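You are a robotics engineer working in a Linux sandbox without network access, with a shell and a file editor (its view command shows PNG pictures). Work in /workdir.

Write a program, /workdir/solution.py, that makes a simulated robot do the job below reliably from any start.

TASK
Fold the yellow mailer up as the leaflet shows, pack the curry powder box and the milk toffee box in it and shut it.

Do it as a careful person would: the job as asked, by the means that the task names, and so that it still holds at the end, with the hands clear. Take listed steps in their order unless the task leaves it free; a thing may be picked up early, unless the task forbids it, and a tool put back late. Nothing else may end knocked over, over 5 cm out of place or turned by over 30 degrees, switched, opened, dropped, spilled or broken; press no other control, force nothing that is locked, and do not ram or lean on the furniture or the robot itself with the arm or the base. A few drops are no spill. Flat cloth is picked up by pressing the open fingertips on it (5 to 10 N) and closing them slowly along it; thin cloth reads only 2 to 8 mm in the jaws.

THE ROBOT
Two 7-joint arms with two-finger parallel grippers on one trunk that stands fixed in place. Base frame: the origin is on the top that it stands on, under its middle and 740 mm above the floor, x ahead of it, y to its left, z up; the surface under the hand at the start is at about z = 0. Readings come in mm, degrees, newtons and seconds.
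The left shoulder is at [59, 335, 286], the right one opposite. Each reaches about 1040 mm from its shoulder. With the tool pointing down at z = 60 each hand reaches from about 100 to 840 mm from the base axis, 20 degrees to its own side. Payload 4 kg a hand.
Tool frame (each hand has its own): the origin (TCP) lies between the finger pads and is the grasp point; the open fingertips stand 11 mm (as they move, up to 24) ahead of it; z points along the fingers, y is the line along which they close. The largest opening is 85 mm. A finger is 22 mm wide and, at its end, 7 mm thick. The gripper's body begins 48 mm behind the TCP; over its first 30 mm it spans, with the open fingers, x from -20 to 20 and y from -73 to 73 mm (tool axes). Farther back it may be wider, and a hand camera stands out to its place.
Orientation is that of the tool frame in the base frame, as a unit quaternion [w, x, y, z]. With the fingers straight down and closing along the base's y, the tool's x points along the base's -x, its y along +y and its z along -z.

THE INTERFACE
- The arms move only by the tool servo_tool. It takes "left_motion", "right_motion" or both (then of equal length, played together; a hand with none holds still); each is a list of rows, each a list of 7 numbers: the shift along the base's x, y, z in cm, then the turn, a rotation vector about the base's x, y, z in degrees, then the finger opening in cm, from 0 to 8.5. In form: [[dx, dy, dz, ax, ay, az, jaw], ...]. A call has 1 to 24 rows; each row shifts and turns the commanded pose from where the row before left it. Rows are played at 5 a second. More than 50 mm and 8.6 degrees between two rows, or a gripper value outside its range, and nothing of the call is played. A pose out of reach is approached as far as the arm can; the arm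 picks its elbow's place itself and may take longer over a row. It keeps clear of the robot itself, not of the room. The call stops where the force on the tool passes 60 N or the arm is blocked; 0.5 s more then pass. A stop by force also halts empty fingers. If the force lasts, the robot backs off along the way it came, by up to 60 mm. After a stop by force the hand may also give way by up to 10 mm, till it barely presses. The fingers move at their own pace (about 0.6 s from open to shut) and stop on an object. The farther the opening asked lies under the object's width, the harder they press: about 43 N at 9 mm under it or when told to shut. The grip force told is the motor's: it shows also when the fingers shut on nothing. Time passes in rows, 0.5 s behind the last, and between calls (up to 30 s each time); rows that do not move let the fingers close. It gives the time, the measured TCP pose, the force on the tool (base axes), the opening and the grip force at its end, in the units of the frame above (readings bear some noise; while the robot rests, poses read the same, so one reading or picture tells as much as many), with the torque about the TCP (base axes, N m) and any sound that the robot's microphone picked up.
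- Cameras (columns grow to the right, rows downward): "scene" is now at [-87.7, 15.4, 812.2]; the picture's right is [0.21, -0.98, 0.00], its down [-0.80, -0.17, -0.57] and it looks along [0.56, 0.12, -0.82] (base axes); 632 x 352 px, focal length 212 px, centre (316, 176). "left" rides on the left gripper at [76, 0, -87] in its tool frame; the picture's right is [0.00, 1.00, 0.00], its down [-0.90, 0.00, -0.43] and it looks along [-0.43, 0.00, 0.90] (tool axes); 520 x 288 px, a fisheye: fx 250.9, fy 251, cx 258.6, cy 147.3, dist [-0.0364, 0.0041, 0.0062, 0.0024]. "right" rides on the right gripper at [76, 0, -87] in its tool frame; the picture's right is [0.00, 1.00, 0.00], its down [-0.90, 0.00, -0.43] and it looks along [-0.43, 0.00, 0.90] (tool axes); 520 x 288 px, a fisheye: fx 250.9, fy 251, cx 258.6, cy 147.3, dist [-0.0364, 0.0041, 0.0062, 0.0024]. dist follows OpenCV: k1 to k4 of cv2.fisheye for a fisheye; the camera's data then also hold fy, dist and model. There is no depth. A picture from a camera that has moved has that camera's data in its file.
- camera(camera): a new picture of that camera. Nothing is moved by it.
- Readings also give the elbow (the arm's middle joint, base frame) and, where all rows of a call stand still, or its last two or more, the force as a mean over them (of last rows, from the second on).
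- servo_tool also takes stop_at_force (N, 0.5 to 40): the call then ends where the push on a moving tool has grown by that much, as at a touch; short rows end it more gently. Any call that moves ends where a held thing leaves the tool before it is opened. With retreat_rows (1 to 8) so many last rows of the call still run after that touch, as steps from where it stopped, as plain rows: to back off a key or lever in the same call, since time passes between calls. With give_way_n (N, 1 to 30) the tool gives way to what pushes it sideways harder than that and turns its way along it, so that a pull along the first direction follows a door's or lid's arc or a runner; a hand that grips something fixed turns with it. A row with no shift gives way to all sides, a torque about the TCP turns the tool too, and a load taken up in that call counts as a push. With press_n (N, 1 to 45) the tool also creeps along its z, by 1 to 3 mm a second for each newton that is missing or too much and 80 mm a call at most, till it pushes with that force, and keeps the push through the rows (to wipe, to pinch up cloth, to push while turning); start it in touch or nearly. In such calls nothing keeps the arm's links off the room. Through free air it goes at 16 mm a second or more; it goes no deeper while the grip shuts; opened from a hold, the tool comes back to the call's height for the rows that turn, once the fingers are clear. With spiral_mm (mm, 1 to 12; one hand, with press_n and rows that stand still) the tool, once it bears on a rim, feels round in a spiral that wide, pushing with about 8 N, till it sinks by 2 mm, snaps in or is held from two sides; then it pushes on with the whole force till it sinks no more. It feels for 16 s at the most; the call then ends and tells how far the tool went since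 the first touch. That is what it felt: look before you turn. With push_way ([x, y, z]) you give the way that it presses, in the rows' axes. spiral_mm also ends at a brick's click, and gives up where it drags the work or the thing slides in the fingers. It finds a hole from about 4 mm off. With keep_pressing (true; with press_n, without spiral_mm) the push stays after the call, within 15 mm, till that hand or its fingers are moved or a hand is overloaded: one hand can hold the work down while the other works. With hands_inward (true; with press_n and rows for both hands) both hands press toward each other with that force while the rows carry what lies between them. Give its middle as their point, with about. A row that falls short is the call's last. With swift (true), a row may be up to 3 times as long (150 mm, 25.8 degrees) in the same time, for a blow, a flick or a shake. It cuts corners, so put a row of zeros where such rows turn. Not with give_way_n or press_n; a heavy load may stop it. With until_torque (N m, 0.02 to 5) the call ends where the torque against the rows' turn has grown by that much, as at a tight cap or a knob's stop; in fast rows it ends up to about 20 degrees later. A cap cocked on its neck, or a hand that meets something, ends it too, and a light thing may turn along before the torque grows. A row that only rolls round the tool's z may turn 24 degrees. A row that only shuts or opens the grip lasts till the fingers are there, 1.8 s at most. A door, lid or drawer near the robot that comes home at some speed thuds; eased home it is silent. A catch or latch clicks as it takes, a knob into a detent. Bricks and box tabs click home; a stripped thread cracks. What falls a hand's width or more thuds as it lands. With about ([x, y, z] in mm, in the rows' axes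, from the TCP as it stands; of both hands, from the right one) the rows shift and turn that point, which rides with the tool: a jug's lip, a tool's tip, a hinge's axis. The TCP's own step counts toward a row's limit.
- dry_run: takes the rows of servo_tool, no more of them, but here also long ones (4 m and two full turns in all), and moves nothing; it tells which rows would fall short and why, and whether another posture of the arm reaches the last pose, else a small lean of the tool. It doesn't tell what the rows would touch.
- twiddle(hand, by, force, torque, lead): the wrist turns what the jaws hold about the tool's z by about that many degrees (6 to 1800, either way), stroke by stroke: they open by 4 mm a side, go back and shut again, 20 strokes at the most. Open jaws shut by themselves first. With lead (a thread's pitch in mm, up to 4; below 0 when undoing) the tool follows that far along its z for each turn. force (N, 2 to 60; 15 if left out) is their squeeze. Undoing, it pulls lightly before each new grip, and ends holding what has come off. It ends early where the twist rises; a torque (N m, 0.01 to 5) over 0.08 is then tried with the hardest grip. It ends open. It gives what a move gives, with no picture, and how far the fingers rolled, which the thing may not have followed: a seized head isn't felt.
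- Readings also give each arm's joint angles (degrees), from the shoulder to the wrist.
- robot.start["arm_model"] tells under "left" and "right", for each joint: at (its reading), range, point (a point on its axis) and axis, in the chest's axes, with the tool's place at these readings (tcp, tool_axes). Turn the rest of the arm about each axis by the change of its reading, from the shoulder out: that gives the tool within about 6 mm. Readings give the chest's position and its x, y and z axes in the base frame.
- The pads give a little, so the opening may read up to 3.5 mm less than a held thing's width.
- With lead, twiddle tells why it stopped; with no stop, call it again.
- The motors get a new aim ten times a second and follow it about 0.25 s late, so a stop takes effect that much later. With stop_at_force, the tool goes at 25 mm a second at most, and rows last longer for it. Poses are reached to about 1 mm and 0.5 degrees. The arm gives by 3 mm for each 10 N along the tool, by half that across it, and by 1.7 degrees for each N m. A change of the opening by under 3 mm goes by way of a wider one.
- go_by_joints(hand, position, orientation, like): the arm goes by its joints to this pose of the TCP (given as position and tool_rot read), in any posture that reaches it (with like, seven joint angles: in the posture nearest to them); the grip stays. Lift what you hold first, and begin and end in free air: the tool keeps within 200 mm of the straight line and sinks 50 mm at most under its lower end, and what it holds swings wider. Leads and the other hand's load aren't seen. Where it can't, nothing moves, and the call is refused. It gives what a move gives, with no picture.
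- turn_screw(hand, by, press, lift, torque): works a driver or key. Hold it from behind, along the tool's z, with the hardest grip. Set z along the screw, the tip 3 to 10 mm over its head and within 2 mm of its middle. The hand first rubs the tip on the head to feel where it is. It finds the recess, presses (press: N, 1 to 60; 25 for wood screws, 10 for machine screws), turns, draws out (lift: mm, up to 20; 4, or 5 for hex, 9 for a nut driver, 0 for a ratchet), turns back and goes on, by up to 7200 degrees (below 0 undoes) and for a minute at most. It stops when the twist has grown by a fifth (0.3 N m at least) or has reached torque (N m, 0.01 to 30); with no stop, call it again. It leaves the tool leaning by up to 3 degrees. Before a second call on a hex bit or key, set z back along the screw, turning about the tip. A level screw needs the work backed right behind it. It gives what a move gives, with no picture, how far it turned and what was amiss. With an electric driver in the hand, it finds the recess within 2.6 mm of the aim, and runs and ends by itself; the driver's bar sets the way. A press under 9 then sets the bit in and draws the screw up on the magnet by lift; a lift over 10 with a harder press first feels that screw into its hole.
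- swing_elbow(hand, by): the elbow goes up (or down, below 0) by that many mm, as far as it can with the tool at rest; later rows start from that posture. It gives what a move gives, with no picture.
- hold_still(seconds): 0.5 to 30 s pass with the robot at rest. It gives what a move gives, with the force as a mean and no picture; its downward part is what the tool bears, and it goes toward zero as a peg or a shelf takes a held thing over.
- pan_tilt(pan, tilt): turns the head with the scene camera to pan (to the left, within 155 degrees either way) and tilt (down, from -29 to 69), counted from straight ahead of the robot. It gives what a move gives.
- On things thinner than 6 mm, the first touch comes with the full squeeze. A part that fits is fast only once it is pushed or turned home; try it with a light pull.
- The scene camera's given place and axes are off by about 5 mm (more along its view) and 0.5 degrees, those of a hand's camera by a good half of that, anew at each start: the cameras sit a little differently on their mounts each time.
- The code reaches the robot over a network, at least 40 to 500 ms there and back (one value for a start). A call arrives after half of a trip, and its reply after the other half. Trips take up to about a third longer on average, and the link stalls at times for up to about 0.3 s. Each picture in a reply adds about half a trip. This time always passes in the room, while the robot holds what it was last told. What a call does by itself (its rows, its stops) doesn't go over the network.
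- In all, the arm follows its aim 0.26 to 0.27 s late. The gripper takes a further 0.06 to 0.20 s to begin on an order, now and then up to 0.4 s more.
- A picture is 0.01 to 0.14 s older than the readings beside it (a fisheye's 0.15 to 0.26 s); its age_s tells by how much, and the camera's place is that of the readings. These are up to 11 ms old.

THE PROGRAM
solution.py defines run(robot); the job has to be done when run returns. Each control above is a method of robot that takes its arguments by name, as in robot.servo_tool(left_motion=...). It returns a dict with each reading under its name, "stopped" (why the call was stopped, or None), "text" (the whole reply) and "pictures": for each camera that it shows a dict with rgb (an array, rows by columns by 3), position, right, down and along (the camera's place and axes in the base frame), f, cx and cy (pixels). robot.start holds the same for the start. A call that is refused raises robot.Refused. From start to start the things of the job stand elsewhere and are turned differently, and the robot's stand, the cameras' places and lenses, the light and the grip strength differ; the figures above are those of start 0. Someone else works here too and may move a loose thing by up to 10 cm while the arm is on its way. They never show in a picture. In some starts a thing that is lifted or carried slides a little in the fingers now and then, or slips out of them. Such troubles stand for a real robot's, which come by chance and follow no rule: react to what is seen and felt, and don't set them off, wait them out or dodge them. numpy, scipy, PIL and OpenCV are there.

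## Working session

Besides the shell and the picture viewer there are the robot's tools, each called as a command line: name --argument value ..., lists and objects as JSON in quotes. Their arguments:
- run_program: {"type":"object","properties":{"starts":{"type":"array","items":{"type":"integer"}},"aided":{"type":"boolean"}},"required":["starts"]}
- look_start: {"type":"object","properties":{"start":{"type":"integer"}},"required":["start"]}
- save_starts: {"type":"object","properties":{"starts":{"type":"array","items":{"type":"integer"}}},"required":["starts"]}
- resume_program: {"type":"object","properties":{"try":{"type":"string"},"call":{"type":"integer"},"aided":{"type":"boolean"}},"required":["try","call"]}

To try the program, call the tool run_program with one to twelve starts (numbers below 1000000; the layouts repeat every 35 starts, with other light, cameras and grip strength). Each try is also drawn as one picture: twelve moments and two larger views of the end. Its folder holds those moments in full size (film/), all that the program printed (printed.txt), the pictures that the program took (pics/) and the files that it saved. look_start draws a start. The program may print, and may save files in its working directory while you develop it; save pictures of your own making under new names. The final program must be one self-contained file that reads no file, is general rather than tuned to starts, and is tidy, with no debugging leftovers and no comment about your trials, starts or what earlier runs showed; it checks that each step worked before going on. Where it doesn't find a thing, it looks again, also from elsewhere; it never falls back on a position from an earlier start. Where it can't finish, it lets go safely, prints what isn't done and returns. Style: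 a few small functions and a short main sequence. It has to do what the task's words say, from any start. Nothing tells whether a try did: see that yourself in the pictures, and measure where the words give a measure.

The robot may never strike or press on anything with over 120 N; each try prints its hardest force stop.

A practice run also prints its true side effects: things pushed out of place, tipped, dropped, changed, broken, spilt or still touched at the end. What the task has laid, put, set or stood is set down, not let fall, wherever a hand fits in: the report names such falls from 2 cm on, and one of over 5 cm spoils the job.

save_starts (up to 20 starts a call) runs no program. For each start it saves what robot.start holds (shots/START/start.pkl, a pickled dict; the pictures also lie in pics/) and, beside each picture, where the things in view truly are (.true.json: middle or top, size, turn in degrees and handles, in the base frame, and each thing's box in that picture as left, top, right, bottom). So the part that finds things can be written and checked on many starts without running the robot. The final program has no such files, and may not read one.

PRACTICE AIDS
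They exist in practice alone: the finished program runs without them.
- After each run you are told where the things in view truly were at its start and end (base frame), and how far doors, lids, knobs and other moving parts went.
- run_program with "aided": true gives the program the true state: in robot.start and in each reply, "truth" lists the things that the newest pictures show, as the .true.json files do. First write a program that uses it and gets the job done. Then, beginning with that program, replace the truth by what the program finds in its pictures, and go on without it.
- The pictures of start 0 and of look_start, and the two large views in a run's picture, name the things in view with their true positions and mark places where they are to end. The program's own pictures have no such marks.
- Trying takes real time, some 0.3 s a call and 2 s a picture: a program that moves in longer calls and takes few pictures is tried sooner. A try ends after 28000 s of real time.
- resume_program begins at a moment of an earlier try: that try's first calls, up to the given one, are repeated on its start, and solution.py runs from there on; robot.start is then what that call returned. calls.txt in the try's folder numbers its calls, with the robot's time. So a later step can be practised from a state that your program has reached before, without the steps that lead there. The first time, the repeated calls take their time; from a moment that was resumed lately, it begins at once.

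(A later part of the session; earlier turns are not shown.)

```bash
cd /workdir; ls; wc -l *.py; cat lib2.py
```

```text
drag.py
geo.py
last.sh
lib0.py
lib1.py
lib2.py
mont.py
pics
runs
shots
solution.py
start0
steps.py
v
vis.py
   55 drag.py
   12 geo.py
   22 lib0.py
   85 lib1.py
  225 lib2.py
   14 mont.py
  330 solution.py
   47 steps.py
   16 vis.py
  806 total
import numpy as np, cv2, pickle, time
from scipy.spatial.transform import Rotation as Rot
np.set_printoptions(precision=1,suppress=True,linewidth=200)
def quat2R(q): return Rot.from_quat([q[1],q[2],q[3],q[0]]).as_matrix()
def rv(v): return Rot.from_rotvec(np.radians(np.array(v,float))).as_matrix()
def Rx(a): return rv([a,0,0])
def Ry(a): return rv([0,a,0])
def Rz(a): return rv([0,0,a])
def A(*v): return np.array(v,float)
def unit(v): return v/np.linalg.norm(v)
def wrap(a): return (a+180)%360-180
def azim(v): return np.degrees(np.arctan2(v[1],v[0]))
def cs(a): return np.cos(np.radians(a)),np.sin(np.radians(a))
X,Y,Z=np.eye(3)
SHO={'left':A(60,335,286),'right':A(60,-335,286)}
SH={'front wall':'F','back wall':'B','lid':'Lid','tuck flap':'Tk','left front ear':'lfe','left back ear':'lbe','right front ear':'rfe','right back ear':'rbe','left outer wall':'lo','left wall top':'lt','left inner wall':'li','right outer wall':'ro','right wall top':'rt','right inner wall':'ri','left lid wing':'lw','right lid wing':'rw'}
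_log=open('log.txt','w')
def print(*a): _log.write(' '.join(map(str,a))+'\n'); _log.flush()
def tipd(j): return float(np.interp(j,[0,20,40,55,70,85],[23.9,23.9,22.5,19.9,16.2,10.8]))
def lean(v):
    "tilt that moves the wrist toward v by |v| degrees"
    return rv([-v[1],v[0],0])
def tool(cam,v=(0,0)):
    "fingers down, camera toward azimuth cam, wrist leaning toward v"
    return lean(v)@Rz(cam)@np.diag([1.,-1,-1])
def split(R):
    u=-R[:,2]; t=np.degrees(np.arccos(np.clip(u[2],-1,1))); v=u[:2]/max(np.hypot(*u[:2]),1e-9)*t
    return azim((lean(v).T@R)[:,0]),v
class B:
    def __init__(s,robot):
        s.r=robot; s.last=robot.start; s.jaw={h:min(85,robot.start[h+'_opening']) for h in('left','right')}
        s.cmd={h:s.pose(h) for h in s.jaw}; s.T={}; s.c=A(0,0,0); s.M=np.eye(3); s.note(robot.start); s.n=0; s.bad=0; s.room=np.array([(x,46+sg*97*(1-z/265)-sg*10,z-10,10) for x in range(330,740,40) for z in range(65,266,40) for sg in(-1,1)],float)
    def note(s,r):
        s.seen={t['name']:t for t in r.get('truth',[])}; s.T.update(s.seen)
    def frame(s):
        if 'yellow mailer' not in s.seen: s.snap('scene')
        m=s.T['yellow mailer']; s.c=A(*m['centre'][:2],0); s.M=Rz(m['yaw'])
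    def pose(s,h): return np.array(s.last[h+'_position'],float),quat2R(s.last[h+'_tool_rot'])
    def mpose(s,h):
        p,R=s.pose(h); return s.M.T@(p-s.c),s.M.T@R
    def mcmd(s,h):
        p,R=s.cmd[h]; return s.M.T@(p-s.c),s.M.T@R
    def fit(s,h,p,R,lo=262,hi=712):
        "least extra lean that brings the wrist into reach"
        sh=s.M.T@(SHO[h]-s.c); p=np.array(p,float)
        for i in range(80):
            d=p-310*R[:,2]-sh; r=np.linalg.norm(d)
            if lo<=r<=hi: break
            ax=unit(np.cross(-R[:,2],d)); R=rv(ax*(0.5 if r<lo else -0.5))@R
        return R
    def play(s,paths,step=45,astep=8,keep=False,**kw):
        "paths: hand -> list of (p,R,jaw) in the mailer frame"
        n=max(len(v) for v in paths.values()); rows={h:[] for h in paths}
        cur={h:s.cmd[h] for h in paths}
        for i in range(n):
            seg={};m=1
            for h,v in paths.items():
                p,R,j=v[min(i,len(v)-1)]; p=s.c+s.M@np.array(p,float); R=s.M@R
                d=p-cur[h][0]; w=np.degrees(Rot.from_matrix(R@cur[h][1].T).as_rotvec())
                if j is not None: s.jaw[h]=j
                seg[h]=(d,w,s.jaw[h]); cur[h]=(p,R)
                m=int(max(m,np.ceil(np.linalg.norm(d)/step),np.ceil(np.linalg.norm(w)/astep)))
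            for h,(d,w,j) in seg.items(): rows[h]+=[[*map(float,d/m/10),*map(float,w/m),float(j/10)]]*m
        N=len(next(iter(rows.values())))
        if 'push_way' in kw: kw['push_way']=list(map(float,s.M@np.array(kw['push_way'],float)))
        for i in range(0,N,24):
            s.last=s.r.servo_tool(**{h+'_motion':v[i:i+24] for h,v in rows.items()},**kw); s.note(s.last); s.n+=1
            odd=[l for l in s.last['text'].split('\n') if not l.startswith(('time:','left_','right_','chest','head pan','left joints','right joints'))]
            for l in odd:
                if 'as much as was asked' not in l and not l.startswith(('stops so far','hardest')) and l.strip() and 'touch' not in l[:40]: print('   >>',l[:170])
                if any(k in l for k in ('out of reach','leant on','blocked')): s.bad+=1
            if s.bad>2: raise SystemExit
            if s.last['stopped'] and 'limit' in s.last['stopped']: s.log('HARD',*paths); raise SystemExit
            if s.last['stopped']: print('   STOP',s.last['stopped'][:100]) if 'stop_at_force' not in kw else 0; break
        for h in paths: s.cmd[h]=s.pose(h) if (s.last['stopped'] or kw or np.linalg.norm(s.pose(h)[0]-cur[h][0])>14) else cur[h]
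        return s.last
    def move(s,h,p,R=None,jaw=None,**kw):
        return s.play({h:[(p,s.mcmd(h)[1] if R is None else R,jaw)]},**kw)
    def by(s,h,d,jaw=None,**kw):
        return s.move(h,s.mcmd(h)[0]+A(*d),None,jaw,**kw)
    def route(s,h,p,R,jaw,z):
        p0,R0=s.mcmd(h); p=np.array(p,float); sh=s.M.T@(SHO[h]-s.c)
        a=A(*p0[:2],max(z,p0[2])); e=A(*p[:2],max(z,p[2]))
        (c0,v0),(c1,v1)=split(R0),split(R)
        out=lambda q,v: azim(q-310*tool(0,v)[:,2]-sh)
        q7=s.last[h+'_joint angles'][6]*(1 if h=='left' else -1)
        r0,r1=wrap(c0-out(a,v0)+q7)-q7,wrap(c1-out(e,v1))
        n=int(max(np.linalg.norm(e-a)/40,abs(r1-r0)/7,np.linalg.norm(v1-v0)/7))+1
        L=[(a,s.fit(h,a,R0),None)]
        for t in np.arange(1,n+1)/n:
            q=a+t*(e-a); v=v0+t*(v1-v0)
            L.append((q,s.fit(h,q,tool(out(q,v)+r0+t*(r1-r0),v)),jaw))
        return L+[(p,R,jaw)]
    def travel(s,h,p,R,jaw=None,z=150):
        L=s.route(h,p,R,jaw,z)
        s.play({h:L})
        if s.last['stopped'] and 'held thing' in s.last['stopped']: s.play({h:s.route(h,p,R,jaw,z)})
    def elbow(s,h):
        p,R=s.pose(h); d=p-310*R[:,2]-SHO[h]; r=np.linalg.norm(d); u=d/r; a=(421**2-314**2+r*r)/(2*r)
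        low=286+u[2]*a+np.sqrt(max(0,421**2-a*a)*(1-u[2]**2))-s.last[h+'_elbow'][2]
        if low>12:
            s.last=s.r.swing_elbow(hand=h,by=float(low)); s.n+=1; print('   elbow',h,round(low),s.last[h+'_elbow'],np.array(s.last[h+'_joint angles']))
    def wait(s,t): s.last=s.r.hold_still(seconds=t); s.note(s.last); s.n+=1
    def snap(s,c,name=None):
        r=s.r.camera(camera=c); s.note(r); s.n+=1
        if name: pickle.dump(r,open(name+'.pkl','wb'))
        return r
    def log(s,tag,*hands):
        o=f"{s.n:3d} {s.last['time']:6.1f} {tag:10s}"
        for h in hands:
            o+=f" {h[0].upper()}{s.mpose(h)[0]} f{s.M.T@np.array(s.last[h+'_ft_force'])} j{s.last[h+'_opening']:.1f} g{s.last[h+'_grip_force']:.0f}"
        o+=' | '+' '.join(f"{SH[n[14:]]}={t['now']:.0f}" for n,t in s.seen.items() if 'now' in t and n.startswith('yellow') and abs(t['now'])>0.5)
        m=s.seen.get('yellow mailer')
        if m: o+=f" | m{s.M.T@(A(*m['centre'])-s.c)} yaw{m['yaw']:.0f}"+(f" tilt{m['tilt']}" if m['tilt'] else '')
        print(o)


OTHER={'left':'right','right':'left'}
def balls(j):
    L=[(0,0,-60,25),(0,0,-100,40),(0,0,-150,40),(0,0,-200,42),(0,0,-255,45),(0,0,-310,52),(74,0,-88,28)]
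    for s in(-1,1): L+=[(0,s*(j/2+6),-28,17),(0,s*(j/4+28),-46,18),(0,s*(47+j/10),-66,19),(58,s*22,-178,28)]
    return np.array(L,float)
def body(sh,p,R,j):
    "spheres of hand and arm, and how far the pose is from being reachable; p (...,3), R (...,3,3)"
    Bl=balls(j); hand=p[...,None,:]+np.einsum('...ij,kj->...ki',R,Bl[:,:3])
    w=p-310*R[...,2]; d=w-sh; r=np.linalg.norm(d,axis=-1,keepdims=True); u=d/r
    up=Z-u*u[...,2:]; up/=np.linalg.norm(up,axis=-1,keepdims=True)
    rc=np.clip(r,200,733); a=(421**2-314**2+rc**2)/(2*rc); el=sh+u*a+up*np.sqrt(421**2-a*a)
    arm=np.stack([w+t*(el-w) for t in(.25,.5,.75,1)]+[el+t*(sh-el) for t in(.2,.4,.6,.8)],-2)
    j6=np.degrees(np.arccos(np.clip(((w-el)*R[...,2]).sum(-1)/314,-1,1)))
    roll=wrap(np.degrees(np.arctan2(R[...,1,0],R[...,0,0])-np.arctan2(d[...,1],d[...,0])))
    r=r[...,0]; bad=np.maximum(0,np.maximum(265-r,r-708))+2*np.maximum(0,j6-108)+np.maximum(0,abs(roll)-150)
    return np.concatenate([hand,arm],-2),np.r_[Bl[:,3],[48]*8],bad
MAST=np.array([(0,0,30,55),(10,0,110,62)]+[(-45,0,z,62) for z in range(190,800,70)],float)
def gap(C,r,P):
    "least clearance between spheres C (...,n,3), r and spheres P (m,4)"
    d2=(C*C).sum(-1)[...,None]+(P[:,:3]**2).sum(-1)-2*C@P[:,:3].T
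    return (np.sqrt(np.maximum(d2,0))-r[:,None]-P[:,3]).min((-1,-2))
def other_balls(b,h):
    o=OTHER[h]; C,r,_=body(b.M.T@(SHO[o]-b.c),*b.mpose(o),b.jaw[o]); return np.c_[C,r]
LEANS=np.array([(x,y) for x in range(-40,41,5) for y in range(-40,41,5) if np.hypot(x,y)<=41],float)
class Stroke:
    def __init__(s,tips,v0=(0,0),cams=range(0,360,45),jaw=0,stiff=(1,1),avoid=None,tag=''):
        s.tips=np.array(tips,float).reshape(-1,3); s.v0=np.broadcast_to(np.array(v0,float),(len(s.tips),2))
        s.cams=np.array(list(cams),float); s.jaw=jaw; s.stiff=A(*stiff); s.avoid=avoid; s.tag=tag
    def pose(s,T,v0=None): return at(T,s.cam,s.v+(s.v0[0] if v0 is None else v0),s.jaw)
    def poses(s): return [s.pose(T,v) for T,v in zip(s.tips,s.v0)]
def stance(b,h,k,others):
    keep=np.unique(np.linspace(0,len(k.tips)-1,5).round().astype(int)); tips,v0=k.tips[keep],k.v0[keep]
    LE=LEANS[((LEANS*k.stiff)**2).sum(-1)<45**2]; V=LE[:,None]+v0
    Ln=Rot.from_rotvec(np.radians(np.stack([-V[...,1],V[...,0],0*V[...,0]],-1).reshape(-1,3))).as_matrix().reshape(*V.shape[:2],3,3)
    R=Ln[None]@np.array([tool(c) for c in k.cams])[:,None,None]
    p=tips-tipd(k.jaw)*R[...,2]; sh=b.M.T@(SHO[h]-b.c)
    C,r,bad=body(sh,p,R,k.jaw); n=len(balls(0))
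    loc=lambda P: np.c_[(P[:,:3]-b.c)@b.M,P[:,3]]; col=np.array([(*sh[:2],z,50) for z in (40,120,200,286)])
    g={'other':gap(C,r,others),'room':gap(C,r,loc(np.r_[MAST,b.room])),'own':gap(C[...,:n,:],r[:n],col),'table':(C[...,2]-r).min(-1)+15}
    if k.avoid is not None: g['card']=gap(C[...,:n,:],r[:n],k.avoid)+25
    cost=(bad**2+sum(np.maximum(0,32-x)**2 for x in g.values())).max(-1)+0.25*((LE*k.stiff)**2).sum(-1)
    i,j=np.unravel_index(cost.argmin(),cost.shape); k.cam,k.v,k.cost=k.cams[i],LE[j],cost[i,j]
    k.balls=np.concatenate([np.c_[c,r] for c in C[i,j]])
    k.txt=f'   st {k.tag} {h[0]} cam {k.cam:.0f} lean {k.v} bad {bad[i,j].max():.0f} '+' '.join(f'{a}={int(x[i,j].min())}' for a,x in g.items() if x[i,j].min()<40)
    k.worst=min(min(x[i,j].min() for a,x in g.items() if a!='card'),12-bad[i,j].max())
def arrange(b,w,hold,strokes,quiet=False):
    o=OTHER[w]; so=b.M.T@(SHO[o]-b.c); t=hold.tips[0]; d=unit(so-t)*[1,1,0]
    oth=np.array([(*(t+(d*0.35+Z)*z),40) for z in range(90,330,60)]+[(*so,60)])
    for k in strokes: stance(b,w,k,oth)
    stance(b,o,hold,np.concatenate([k.balls for k in strokes]))
    for k in strokes: stance(b,w,k,hold.balls)
    if not quiet:
        for k in [hold]+strokes: print(k.txt)
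        if min(k.worst for k in [hold]+strokes)<0: print('NO ROOM'); raise SystemExit
    return max(k.cost for k in [hold]+strokes)
def at(T,cam,v=(0,0),jaw=0):
    R=tool(cam,v); return np.array(T,float)-tipd(jaw)*R[:,2],R,jaw
def tip(b,h,T,cam,v=(0,0),jaw=0):
    T=np.array(T,float); R=tool(cam,v); R=b.fit(h,T-tipd(jaw)*R[:,2],R)
    return T-tipd(jaw)*R[:,2],R,jaw
def touch(b,h,depth=35):
    return b.by(h,[0,0,-depth],stop_at_force=3,step=5)['stopped']
def force(b,h): return b.M.T@np.array(b.last[h+'_ft_force'])
def hold(b,h,k,n=32,z=150):
    b.travel(h,*k.pose(k.tips[0]+Z*14),z=z); touch(b,h)
    for f in (0.5,1): b.play({h:[(*b.mcmd(h),None)]*5},press_n=n*f,push_way=-Z,keep_pressing=True)
    b.log('hold',h)
def begin(b,w,H,strokes,n=32,z=150):
    "plan, put the worker over its start and the holder down"
    o=OTHER[w]; b.frame(); arrange(b,w,H,strokes); home(b,o,z); k=strokes[0]
    p,R,j=k.pose(k.tips[0]); p=A(*p[:2],max(p[2],90)); b.travel(w,p,b.fit(w,p,R),j,z=z); hold(b,o,H,n,z); b.frame()
def home(b,h,z=150):
    p,R=b.mcmd(h); sh=b.M.T@(SHO[h]-b.c); d=(sh-p)*[1,1,0]; r=np.linalg.norm(d)
    q=A(*p[:2],max(z,p[2])); e=q+d/r*np.clip(r-330,0,220)
    b.play({h:[(q,b.fit(h,q,R),None),(e,b.fit(h,e,R),None)]})
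def half(R,n): return 11*abs(R[:,0]@n)+7*abs(R[:,1]@n)
def prier(edge,n,cams=range(0,360,90),avoid=None,up=45):
    edge=A(*edge,0); k=Stroke([edge+n*18,edge-n*8+Z*up],cams=cams,stiff=(100,100),avoid=avoid,tag='pry'); k.edge,k.n=edge,n; return k
def pry(b,h,k,N=12,r=None,hmax=70):
    n=k.n; p,R,_=k.pose(k.edge); p=p+n*(half(R,n)+7)
    b.travel(h,p+Z*8,R,0,z=0); touch(b,h,14); b.by(h,Z*np.clip((force(b,h)[2]-4)/4,-1.2,2)); b.log('touch',h)
    z0=b.mpose(h)[0][2]
    b.by(h,-n*6,step=3)
    for i in range(8):
        f=force(b,h)@n-0.4*force(b,h)[2]
        if f>N-2: break
        b.by(h,-n*min(3.5,(N-f)/2.4))
    b.log('edge',h); a=0
    for i in range(24):
        c,s=cs(a); u=n*c+Z*s; f=force(b,h); up=b.mpose(h)[0][2]-z0
        if up>hmax: break
        if f@u<3: b.log('LOST',h,OTHER[h]); raise SystemExit
        b.by(h,(Z*c-n*s)*6-u*np.clip((N-f@u)/3,-2,3)*(i>0)); f=force(b,h)
        a=np.degrees(np.arctan2(f[2],f@n))+8 if up>2 else 6
        if r: a=np.degrees(np.arcsin((b.mpose(h)[0][2]-z0+3)/r))
    b.log('pry',h); b.by(h,n*25+Z*8); b.log('rel',h)
def sweep(b,h,k,step=10,each=1,z=0):
    L=k.poses(); b.travel(h,*L[0],z=z)
    for i in range(1,len(L),each): b.play({h:L[i:i+each]},step=step); b.log(k.tag,h)
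def lid_balls(bk=83,l=0,t=0):
    P=[]
    d=lambda a:A(0,cs(a)[0],cs(a)[1]); o=A(0,51.5,0)+61*d(bk)
    for u in (0,25,50,75,100):
        w={0:77,25:115,50:130,75:130,100:77}[u]
        P+=[o+u*d(bk+l)+X*x for x in np.linspace(-w,w,9)]
    for u in (27,54): P+=[o+100*d(bk+l)+u*d(bk+l+t)+X*x for x in np.linspace(-70,70,6)]
    return np.c_[P,[2]*len(P)]
def wall_balls(sg,a=83,w=133): return np.array([(x,sg*(51.5+r*cs(a)[0]),r*cs(a)[1],2) for x in np.linspace(-w,w,14) for r in (35,60)])
```

```bash
cd /workdir; cat drag.py steps.py; cat vis.py mont.py last.sh; tail -30 solution.py
```

```text
def mpose2(b):
    m=b.T['yellow mailer']; return A(*m['centre'][:2],m['yaw'])
def place(q,P): return np.asarray(P,float)@Rz(q[2])[:2,:2].T+q[:2]
def on_card(P,m=14):
    x,y=abs(P[...,0]),P[...,1]
    return ((x<133-m)&(abs(y)<111-m))|((x<215-m)&(abs(y)<47-m))|((x<73-m)&(y>0)&(y<266-m))|((x<120-m)&(y>130)&(y<186-m))
def shove(b,goal):
    q=mpose2(b); d=goal-q; d[2]=wrap(d[2])
    b.c=A(0,0,0); b.M=np.eye(3)
    G=np.stack(np.meshgrid(np.arange(-195,196,15),np.arange(-90,256,15)),-1).reshape(-1,2).astype(float); G=G[on_card(G)]
    for k in (1,.7,.5,.35,.25):
        e=d*k*min(1,35/max(abs(d[2]),1e-6),130/max(np.hypot(*d[:2]),1e-6))
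        a=place(q,G); z=a+(place(q+e,G)-a)/0.58
        ok=on_card((z-(q+e)[:2])@Rz((q+e)[2])[:2,:2])
        cost={}
        for h in SHO:
            r=np.stack([np.hypot(*(P-SHO[h][:2]).T) for P in (a,z,(a+z)/2)])
            bad=np.maximum(0,np.maximum(270-r.min(0),r.max(0)-700))
            cost[h]=np.where(ok&(bad<120)&(np.minimum(np.hypot(*a.T),np.hypot(*z.T))>150),bad,np.inf)
        sep=np.minimum(*[np.linalg.norm(P[:,None]-P[None],axis=-1) for P in (a,z)])
        side=np.minimum(*[P[:,None,1]-P[None,:,1] for P in (a,z)])
        C=np.where((sep>170)&(side>60),cost['left'][:,None]+cost['right'][None]-0.2*np.minimum(sep,280),np.inf)
        if np.isfinite(C.min()) and abs(d[2])>3:
            i,j=np.unravel_index(C.argmin(),C.shape); pick={'left':i,'right':j}; break
    else:
        e=d*min(1,130/np.hypot(*d[:2])); e[2]=0; a=place(q,G); z=a+e[:2]/0.58
        ok=on_card((z-(q+e)[:2])@Rz(q[2])[:2,:2]); h=min(SHO,key=lambda h:np.hypot(*(q[:2]-SHO[h][:2])))
        r=np.stack([np.hypot(*(P-SHO[h][:2]).T) for P in (a,z)])
        pick={h:np.where(ok,np.maximum(0,np.maximum(270-r.min(0),r.max(0)-700))+0.1*np.hypot(*(G-[0,30]).T),np.inf).argmin()}
    cam={h:azim(a[i]-SHO[h][:2])+(60 if h=='left' else -60) for h,i in pick.items()}
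    print('stroke',q,'->',q+e,{h:(a[i].round(),z[i].round()) for h,i in pick.items()})
    b.play({h:b.route(h,*tip(b,h,[*a[i],16],cam[h]),z=b.pose(h)[0][2] if b.pose(h)[0][2]>150 else 70) for h,i in pick.items()})
    b.play({h:[(*b.mcmd(h),None)] for h in pick})
    b.play({h:[tip(b,h,[*a[i],3],cam[h])] for h,i in pick.items()},step=6)
    b.play({h:[(*b.mcmd(h),None)]*2 for h in pick},press_n=14,push_way=-Z)
    P={}
    for h,i in pick.items():
        dz=b.mcmd(h)[0][2]-tip(b,h,[*a[i],3],cam[h])[0][2]
        P[h]=[tip(b,h,[*(a[i]+t*(z[i]-a[i])),3+dz],cam[h]) for t in (.25,.5,.75,1)]
    b.play(P,press_n=14,push_way=-Z,step=10); b.log('stroke',*pick)
    b.play({h:[(b.mcmd(h)[0]+Z*40,b.mcmd(h)[1],None)] for h in pick})
    if 'yellow mailer' not in b.seen: b.snap('scene')
def bring(b,goal,tol=(12,4)):
    for i in range(12):
        d=goal-mpose2(b)
        if np.hypot(*d[:2])<tol[0] and abs(wrap(d[2]))<tol[1]: break
        shove(b,goal)
    print('at',mpose2(b))
def carry(b,h,name,to):
    b.c=A(0,0,0); b.M=np.eye(3); t=b.T[name]; c=A(*t['centre'])
    cam=t['yaw'] if abs(wrap(t['yaw']-azim(c-SHO[h])))<90 else t['yaw']+180
    p,R,_=tip(b,h,[*c[:2],3],cam,jaw=50)
    b.travel(h,p+Z*40,R,80); b.move(h,p); b.play({h:[(p,R,35)]*3}); b.log('grip',h)
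    p2,R2,_=tip(b,h,[*to,4],cam,jaw=50)
    b.travel(h,p2+Z*10,R2,z=90); touch(b,h,15); b.play({h:[(*b.mcmd(h),75)]*3}); b.by(h,Z*80)
def ang(b,n): return b.T.get('yellow mailer '+n,{}).get('now',0)
def chain_h(b,links):
    a=0;z=1.5
    for n,l in links: a+=ang(b,n); z+=l*cs(a)[1]
    return z,a
CH={'F':[('front wall',61.5)],'T':[('back wall',61),('lid',99.5),('tuck flap',54)],
    'l':[('left outer wall',61),('left wall top',6.6),('left inner wall',59)],'r':[('right outer wall',61),('right wall top',6.6),('right inner wall',59)]}

def arc(x,y0,sg,pts,off=8):
    "tip places that push a wall hinged at y0 (free edge toward sg) to these (angle, radius)"
    return [A(x,y0+sg*(r*cs(a)[0]+off*cs(a)[1]),1.5+r*cs(a)[1]-off*cs(a)[0]) for a,r in pts]





def front(b,w):
    x=0
    H=Stroke([0,22,3],v0=(0,10),tag='hold')
    P=prier((x,-113),-Y,cams=(90,270)); P.edge[0]=P.tips[:,0]=25
    S=Stroke([A(25,-130,6),A(25,-112,8)]+arc(25,-51.5,-1,[(35,50),(55,48),(80,48),(105,48),(125,48),(138,48),(148,48),(156,48)]),v0=[(0,-20)]*4+[(0,-10)]*6,cams=(0,180),stiff=(1,3),tag='front')
    H.tips[0,0]=-10
    begin(b,w,H,[P,S]); pry(b,w,P,N=16,r=61.5,hmax=40); b.frame()
    sweep(b,w,S,each=2); b.by(w,[0,-30,45]); b.log('rel',w)
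def back(b,w):
    x=0
    H=Stroke([0,8,3],avoid=np.r_[lid_balls(65,25),wall_balls(-1)],v0=(0,-10),tag='hold')
    P=prier((x,266),Y,cams=(90,270),up=85)
    S=Stroke([A(x,y-23,z+10) for y,z in [(280,6),(262,6),(246,28),(222,65),(185,103)]],v0=(0,25),cams=(0,180),jaw=50,stiff=(2,100),tag='scoop')
    U=Stroke([A(x,170,120),A(x,55,185)],v0=[(0,25),(0,10)],cams=(0,180),tag='pull')
    begin(b,w,H,[P,S,U]); pry(b,w,P,hmax=85); b.frame()
    sweep(b,w,S,step=12,each=2); R=b.mcmd(w)[1]
    b.play({w:[(b.mcmd(w)[0]+A(0,11,-5),R,0)]*4}); b.log('pinch',w)
    O=A(x,51.5,1.5); T=b.mpose(w)[0]+24*R[:,2]-O; r=np.hypot(*T[1:]); a=np.degrees(np.arctan2(T[2],T[1]))
    for i in range(30):
        u=A(0,*cs(a)); t=-force(b,w)@u
        r+=np.clip((13-t)/3,-2,4 if t<3 else 2); a+=3 if t<8 else 6
        if a>90: break
        if r>210: raise SystemExit
        b.play({w:[at(O+r*A(0,*cs(a)),S.cam,(S.v[0],min(25,90-a+5)))]},step=8); b.log(f'pull{a:.0f} {r:.0f}',w)
    b.play({w:[(*b.mcmd(w),30)]*2}); b.by(w,[0,20,45]); b.by(w,[0,110,0]); b.log('rel',w)
def back2(b,w,s):
    H=Stroke([s*122,-10,3],avoid=np.r_[lid_balls(145,10),lid_balls(115,20),lid_balls(85,20),wall_balls(-1)],v0=(s*25,0),tag='hold')
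    x=s*35
    S=Stroke([A(x,y,z) for y,z in [(215,14),(140,14),(115,20)]]+arc(x,51.5,1,[(55,48),(70,48),(90,48),(110,48),(130,48),(140,48),(148,48),(156,48)]),v0=[(0,25)]*6+[(0,15)]*5,cams=(90,0,180),stiff=(1,3),tag='back')
    b.frame(); arrange(b,w,H,[S]); hold(b,OTHER[w],H,z=100); b.frame()
    sweep(b,w,S); b.by(w,[0,30,10]); b.by(w,[0,90,10]); b.log('rel',w)
import numpy as np,cv2,pickle
def project(pic,P):
    d=np.asarray(P,float)-pic['position']
    x,y,z=d@pic['right'],d@pic['down'],d@pic['along']
    if pic.get('model')=='fisheye':
        r=np.hypot(x,y)+1e-9; t=np.arctan2(r,z); k=pic['dist']; t2=t*t
        td=t*(1+t2*(k[0]+t2*(k[1]+t2*(k[2]+t2*k[3]))))
        return np.stack([pic['cx']+pic['f']*td*x/r,pic['cy']+pic['fy']*td*y/r],-1)
    z=np.maximum(z,1e-6)
    return np.stack([pic['cx']+pic['f']*x/z,pic['cy']+pic['f']*y/z],-1)
def ortho(pic,o,ex,ey,xr,yr,res):
    xs=np.arange(xr[0],xr[1],res);ys=np.arange(yr[1],yr[0],-res)
    X,Y=np.meshgrid(xs,ys)
    P=np.array(o)+X[...,None]*np.array(ex)+Y[...,None]*np.array(ey)
    uv=project(pic,P).astype(np.float32)
    return cv2.remap(pic['rgb'][...,::-1].copy(),uv[...,0],uv[...,1],cv2.INTER_CUBIC)
import sys,cv2,numpy as np
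def mont(files,cols,out,scale=1.0,labels=None):
    ims=[cv2.imread(f) if isinstance(f,str) else f for f in files]
    ims=[cv2.resize(i,None,fx=scale,fy=scale,interpolation=cv2.INTER_CUBIC if scale>1 else cv2.INTER_AREA) for i in ims]
    h=max(i.shape[0] for i in ims);w=max(i.shape[1] for i in ims)
    rows=(len(ims)+cols-1)//cols
    M=np.zeros((rows*h,cols*w,3),np.uint8)
    for k,i in enumerate(ims):
        r,c=divmod(k,cols);M[r*h:r*h+i.shape[0],c*w:c*w+i.shape[1]]=i
        if labels: cv2.putText(M,str(labels[k]),(c*w+4,r*h+16),0,0.55,(0,255,255),1,cv2.LINE_AA)
    cv2.imwrite(out,M)
if __name__=='__main__':
    fs=sys.argv[4:]
    mont(fs,int(sys.argv[2]),sys.argv[1],float(sys.argv[3]),[f.split('/')[-1][:-4] for f in fs])
d=$(ls -d /workdir/runs/*/ | sort | tail -${1:-1}); for x in $d; do echo "== $x"; cat $x/log.txt 2>/dev/null; tail -8 $x/printed.txt; done; date
    S=Stroke([A(25,-130,6),A(25,-112,8)]+arc(25,-51.5,-1,[(35,50),(55,48),(80,48),(105,48),(125,48),(138,48),(148,48),(156,48)]),v0=[(0,-20)]*4+[(0,-10)]*6,cams=(0,180),stiff=(1,3),tag='front')
    H.tips[0,0]=-10
    begin(b,w,H,[P,S]); pry(b,w,P,N=16,r=61.5,hmax=40); b.frame()
    sweep(b,w,S,each=2); b.by(w,[0,-30,45]); b.log('rel',w)
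def back(b,w):
    x=0
    H=Stroke([0,8,3],avoid=np.r_[lid_balls(65,25),wall_balls(-1)],v0=(0,-10),tag='hold')
    P=prier((x,266),Y,cams=(90,270),up=85)
    S=Stroke([A(x,y-23,z+10) for y,z in [(280,6),(262,6),(246,28),(222,65),(185,103)]],v0=(0,25),cams=(0,180),jaw=50,stiff=(2,100),tag='scoop')
    U=Stroke([A(x,170,120),A(x,55,185)],v0=[(0,25),(0,10)],cams=(0,180),tag='pull')
    begin(b,w,H,[P,S,U]); pry(b,w,P,hmax=85); b.frame()
    sweep(b,w,S,step=12,each=2); R=b.mcmd(w)[1]
    b.play({w:[(b.mcmd(w)[0]+A(0,11,-5),R,0)]*4}); b.log('pinch',w)
    O=A(x,51.5,1.5); T=b.mpose(w)[0]+24*R[:,2]-O; r=np.hypot(*T[1:]); a=np.degrees(np.arctan2(T[2],T[1]))
    for i in range(30):
        u=A(0,*cs(a)); t=-force(b,w)@u
        r+=np.clip((13-t)/3,-2,4 if t<3 else 2); a+=3 if t<8 else 6
        if a>90: break
        if r>210: raise SystemExit
        b.play({w:[at(O+r*A(0,*cs(a)),S.cam,(S.v[0],min(25,90-a+5)))]},step=8); b.log(f'pull{a:.0f} {r:.0f}',w)
    b.play({w:[(*b.mcmd(w),30)]*2}); b.by(w,[0,20,45]); b.by(w,[0,110,0]); b.log('rel',w)
def back2(b,w,s):
    H=Stroke([s*122,-10,3],avoid=np.r_[lid_balls(145,10),lid_balls(115,20),lid_balls(85,20),wall_balls(-1)],v0=(s*25,0),tag='hold')
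    x=s*35
    S=Stroke([A(x,y,z) for y,z in [(215,14),(140,14),(115,20)]]+arc(x,51.5,1,[(55,48),(70,48),(90,48),(110,48),(130,48),(140,48),(148,48),(156,48)]),v0=[(0,25)]*6+[(0,15)]*5,cams=(90,0,180),stiff=(1,3),tag='back')
    b.frame(); arrange(b,w,H,[S]); hold(b,OTHER[w],H,z=100); b.frame()
    sweep(b,w,S); b.by(w,[0,30,10]); b.by(w,[0,90,10]); b.log('rel',w)
def run(robot):
    b=B(robot); b.snap('scene'); bring(b,A(380,410,160)); b.snap('scene'); b.frame(); b.log('STATION'); b.elbow('left'); b.elbow('right')
    front(b,'left'); b.log('FRONT'); back(b,'right'); b.log('PULLED'); back2(b,'right',-1)
```

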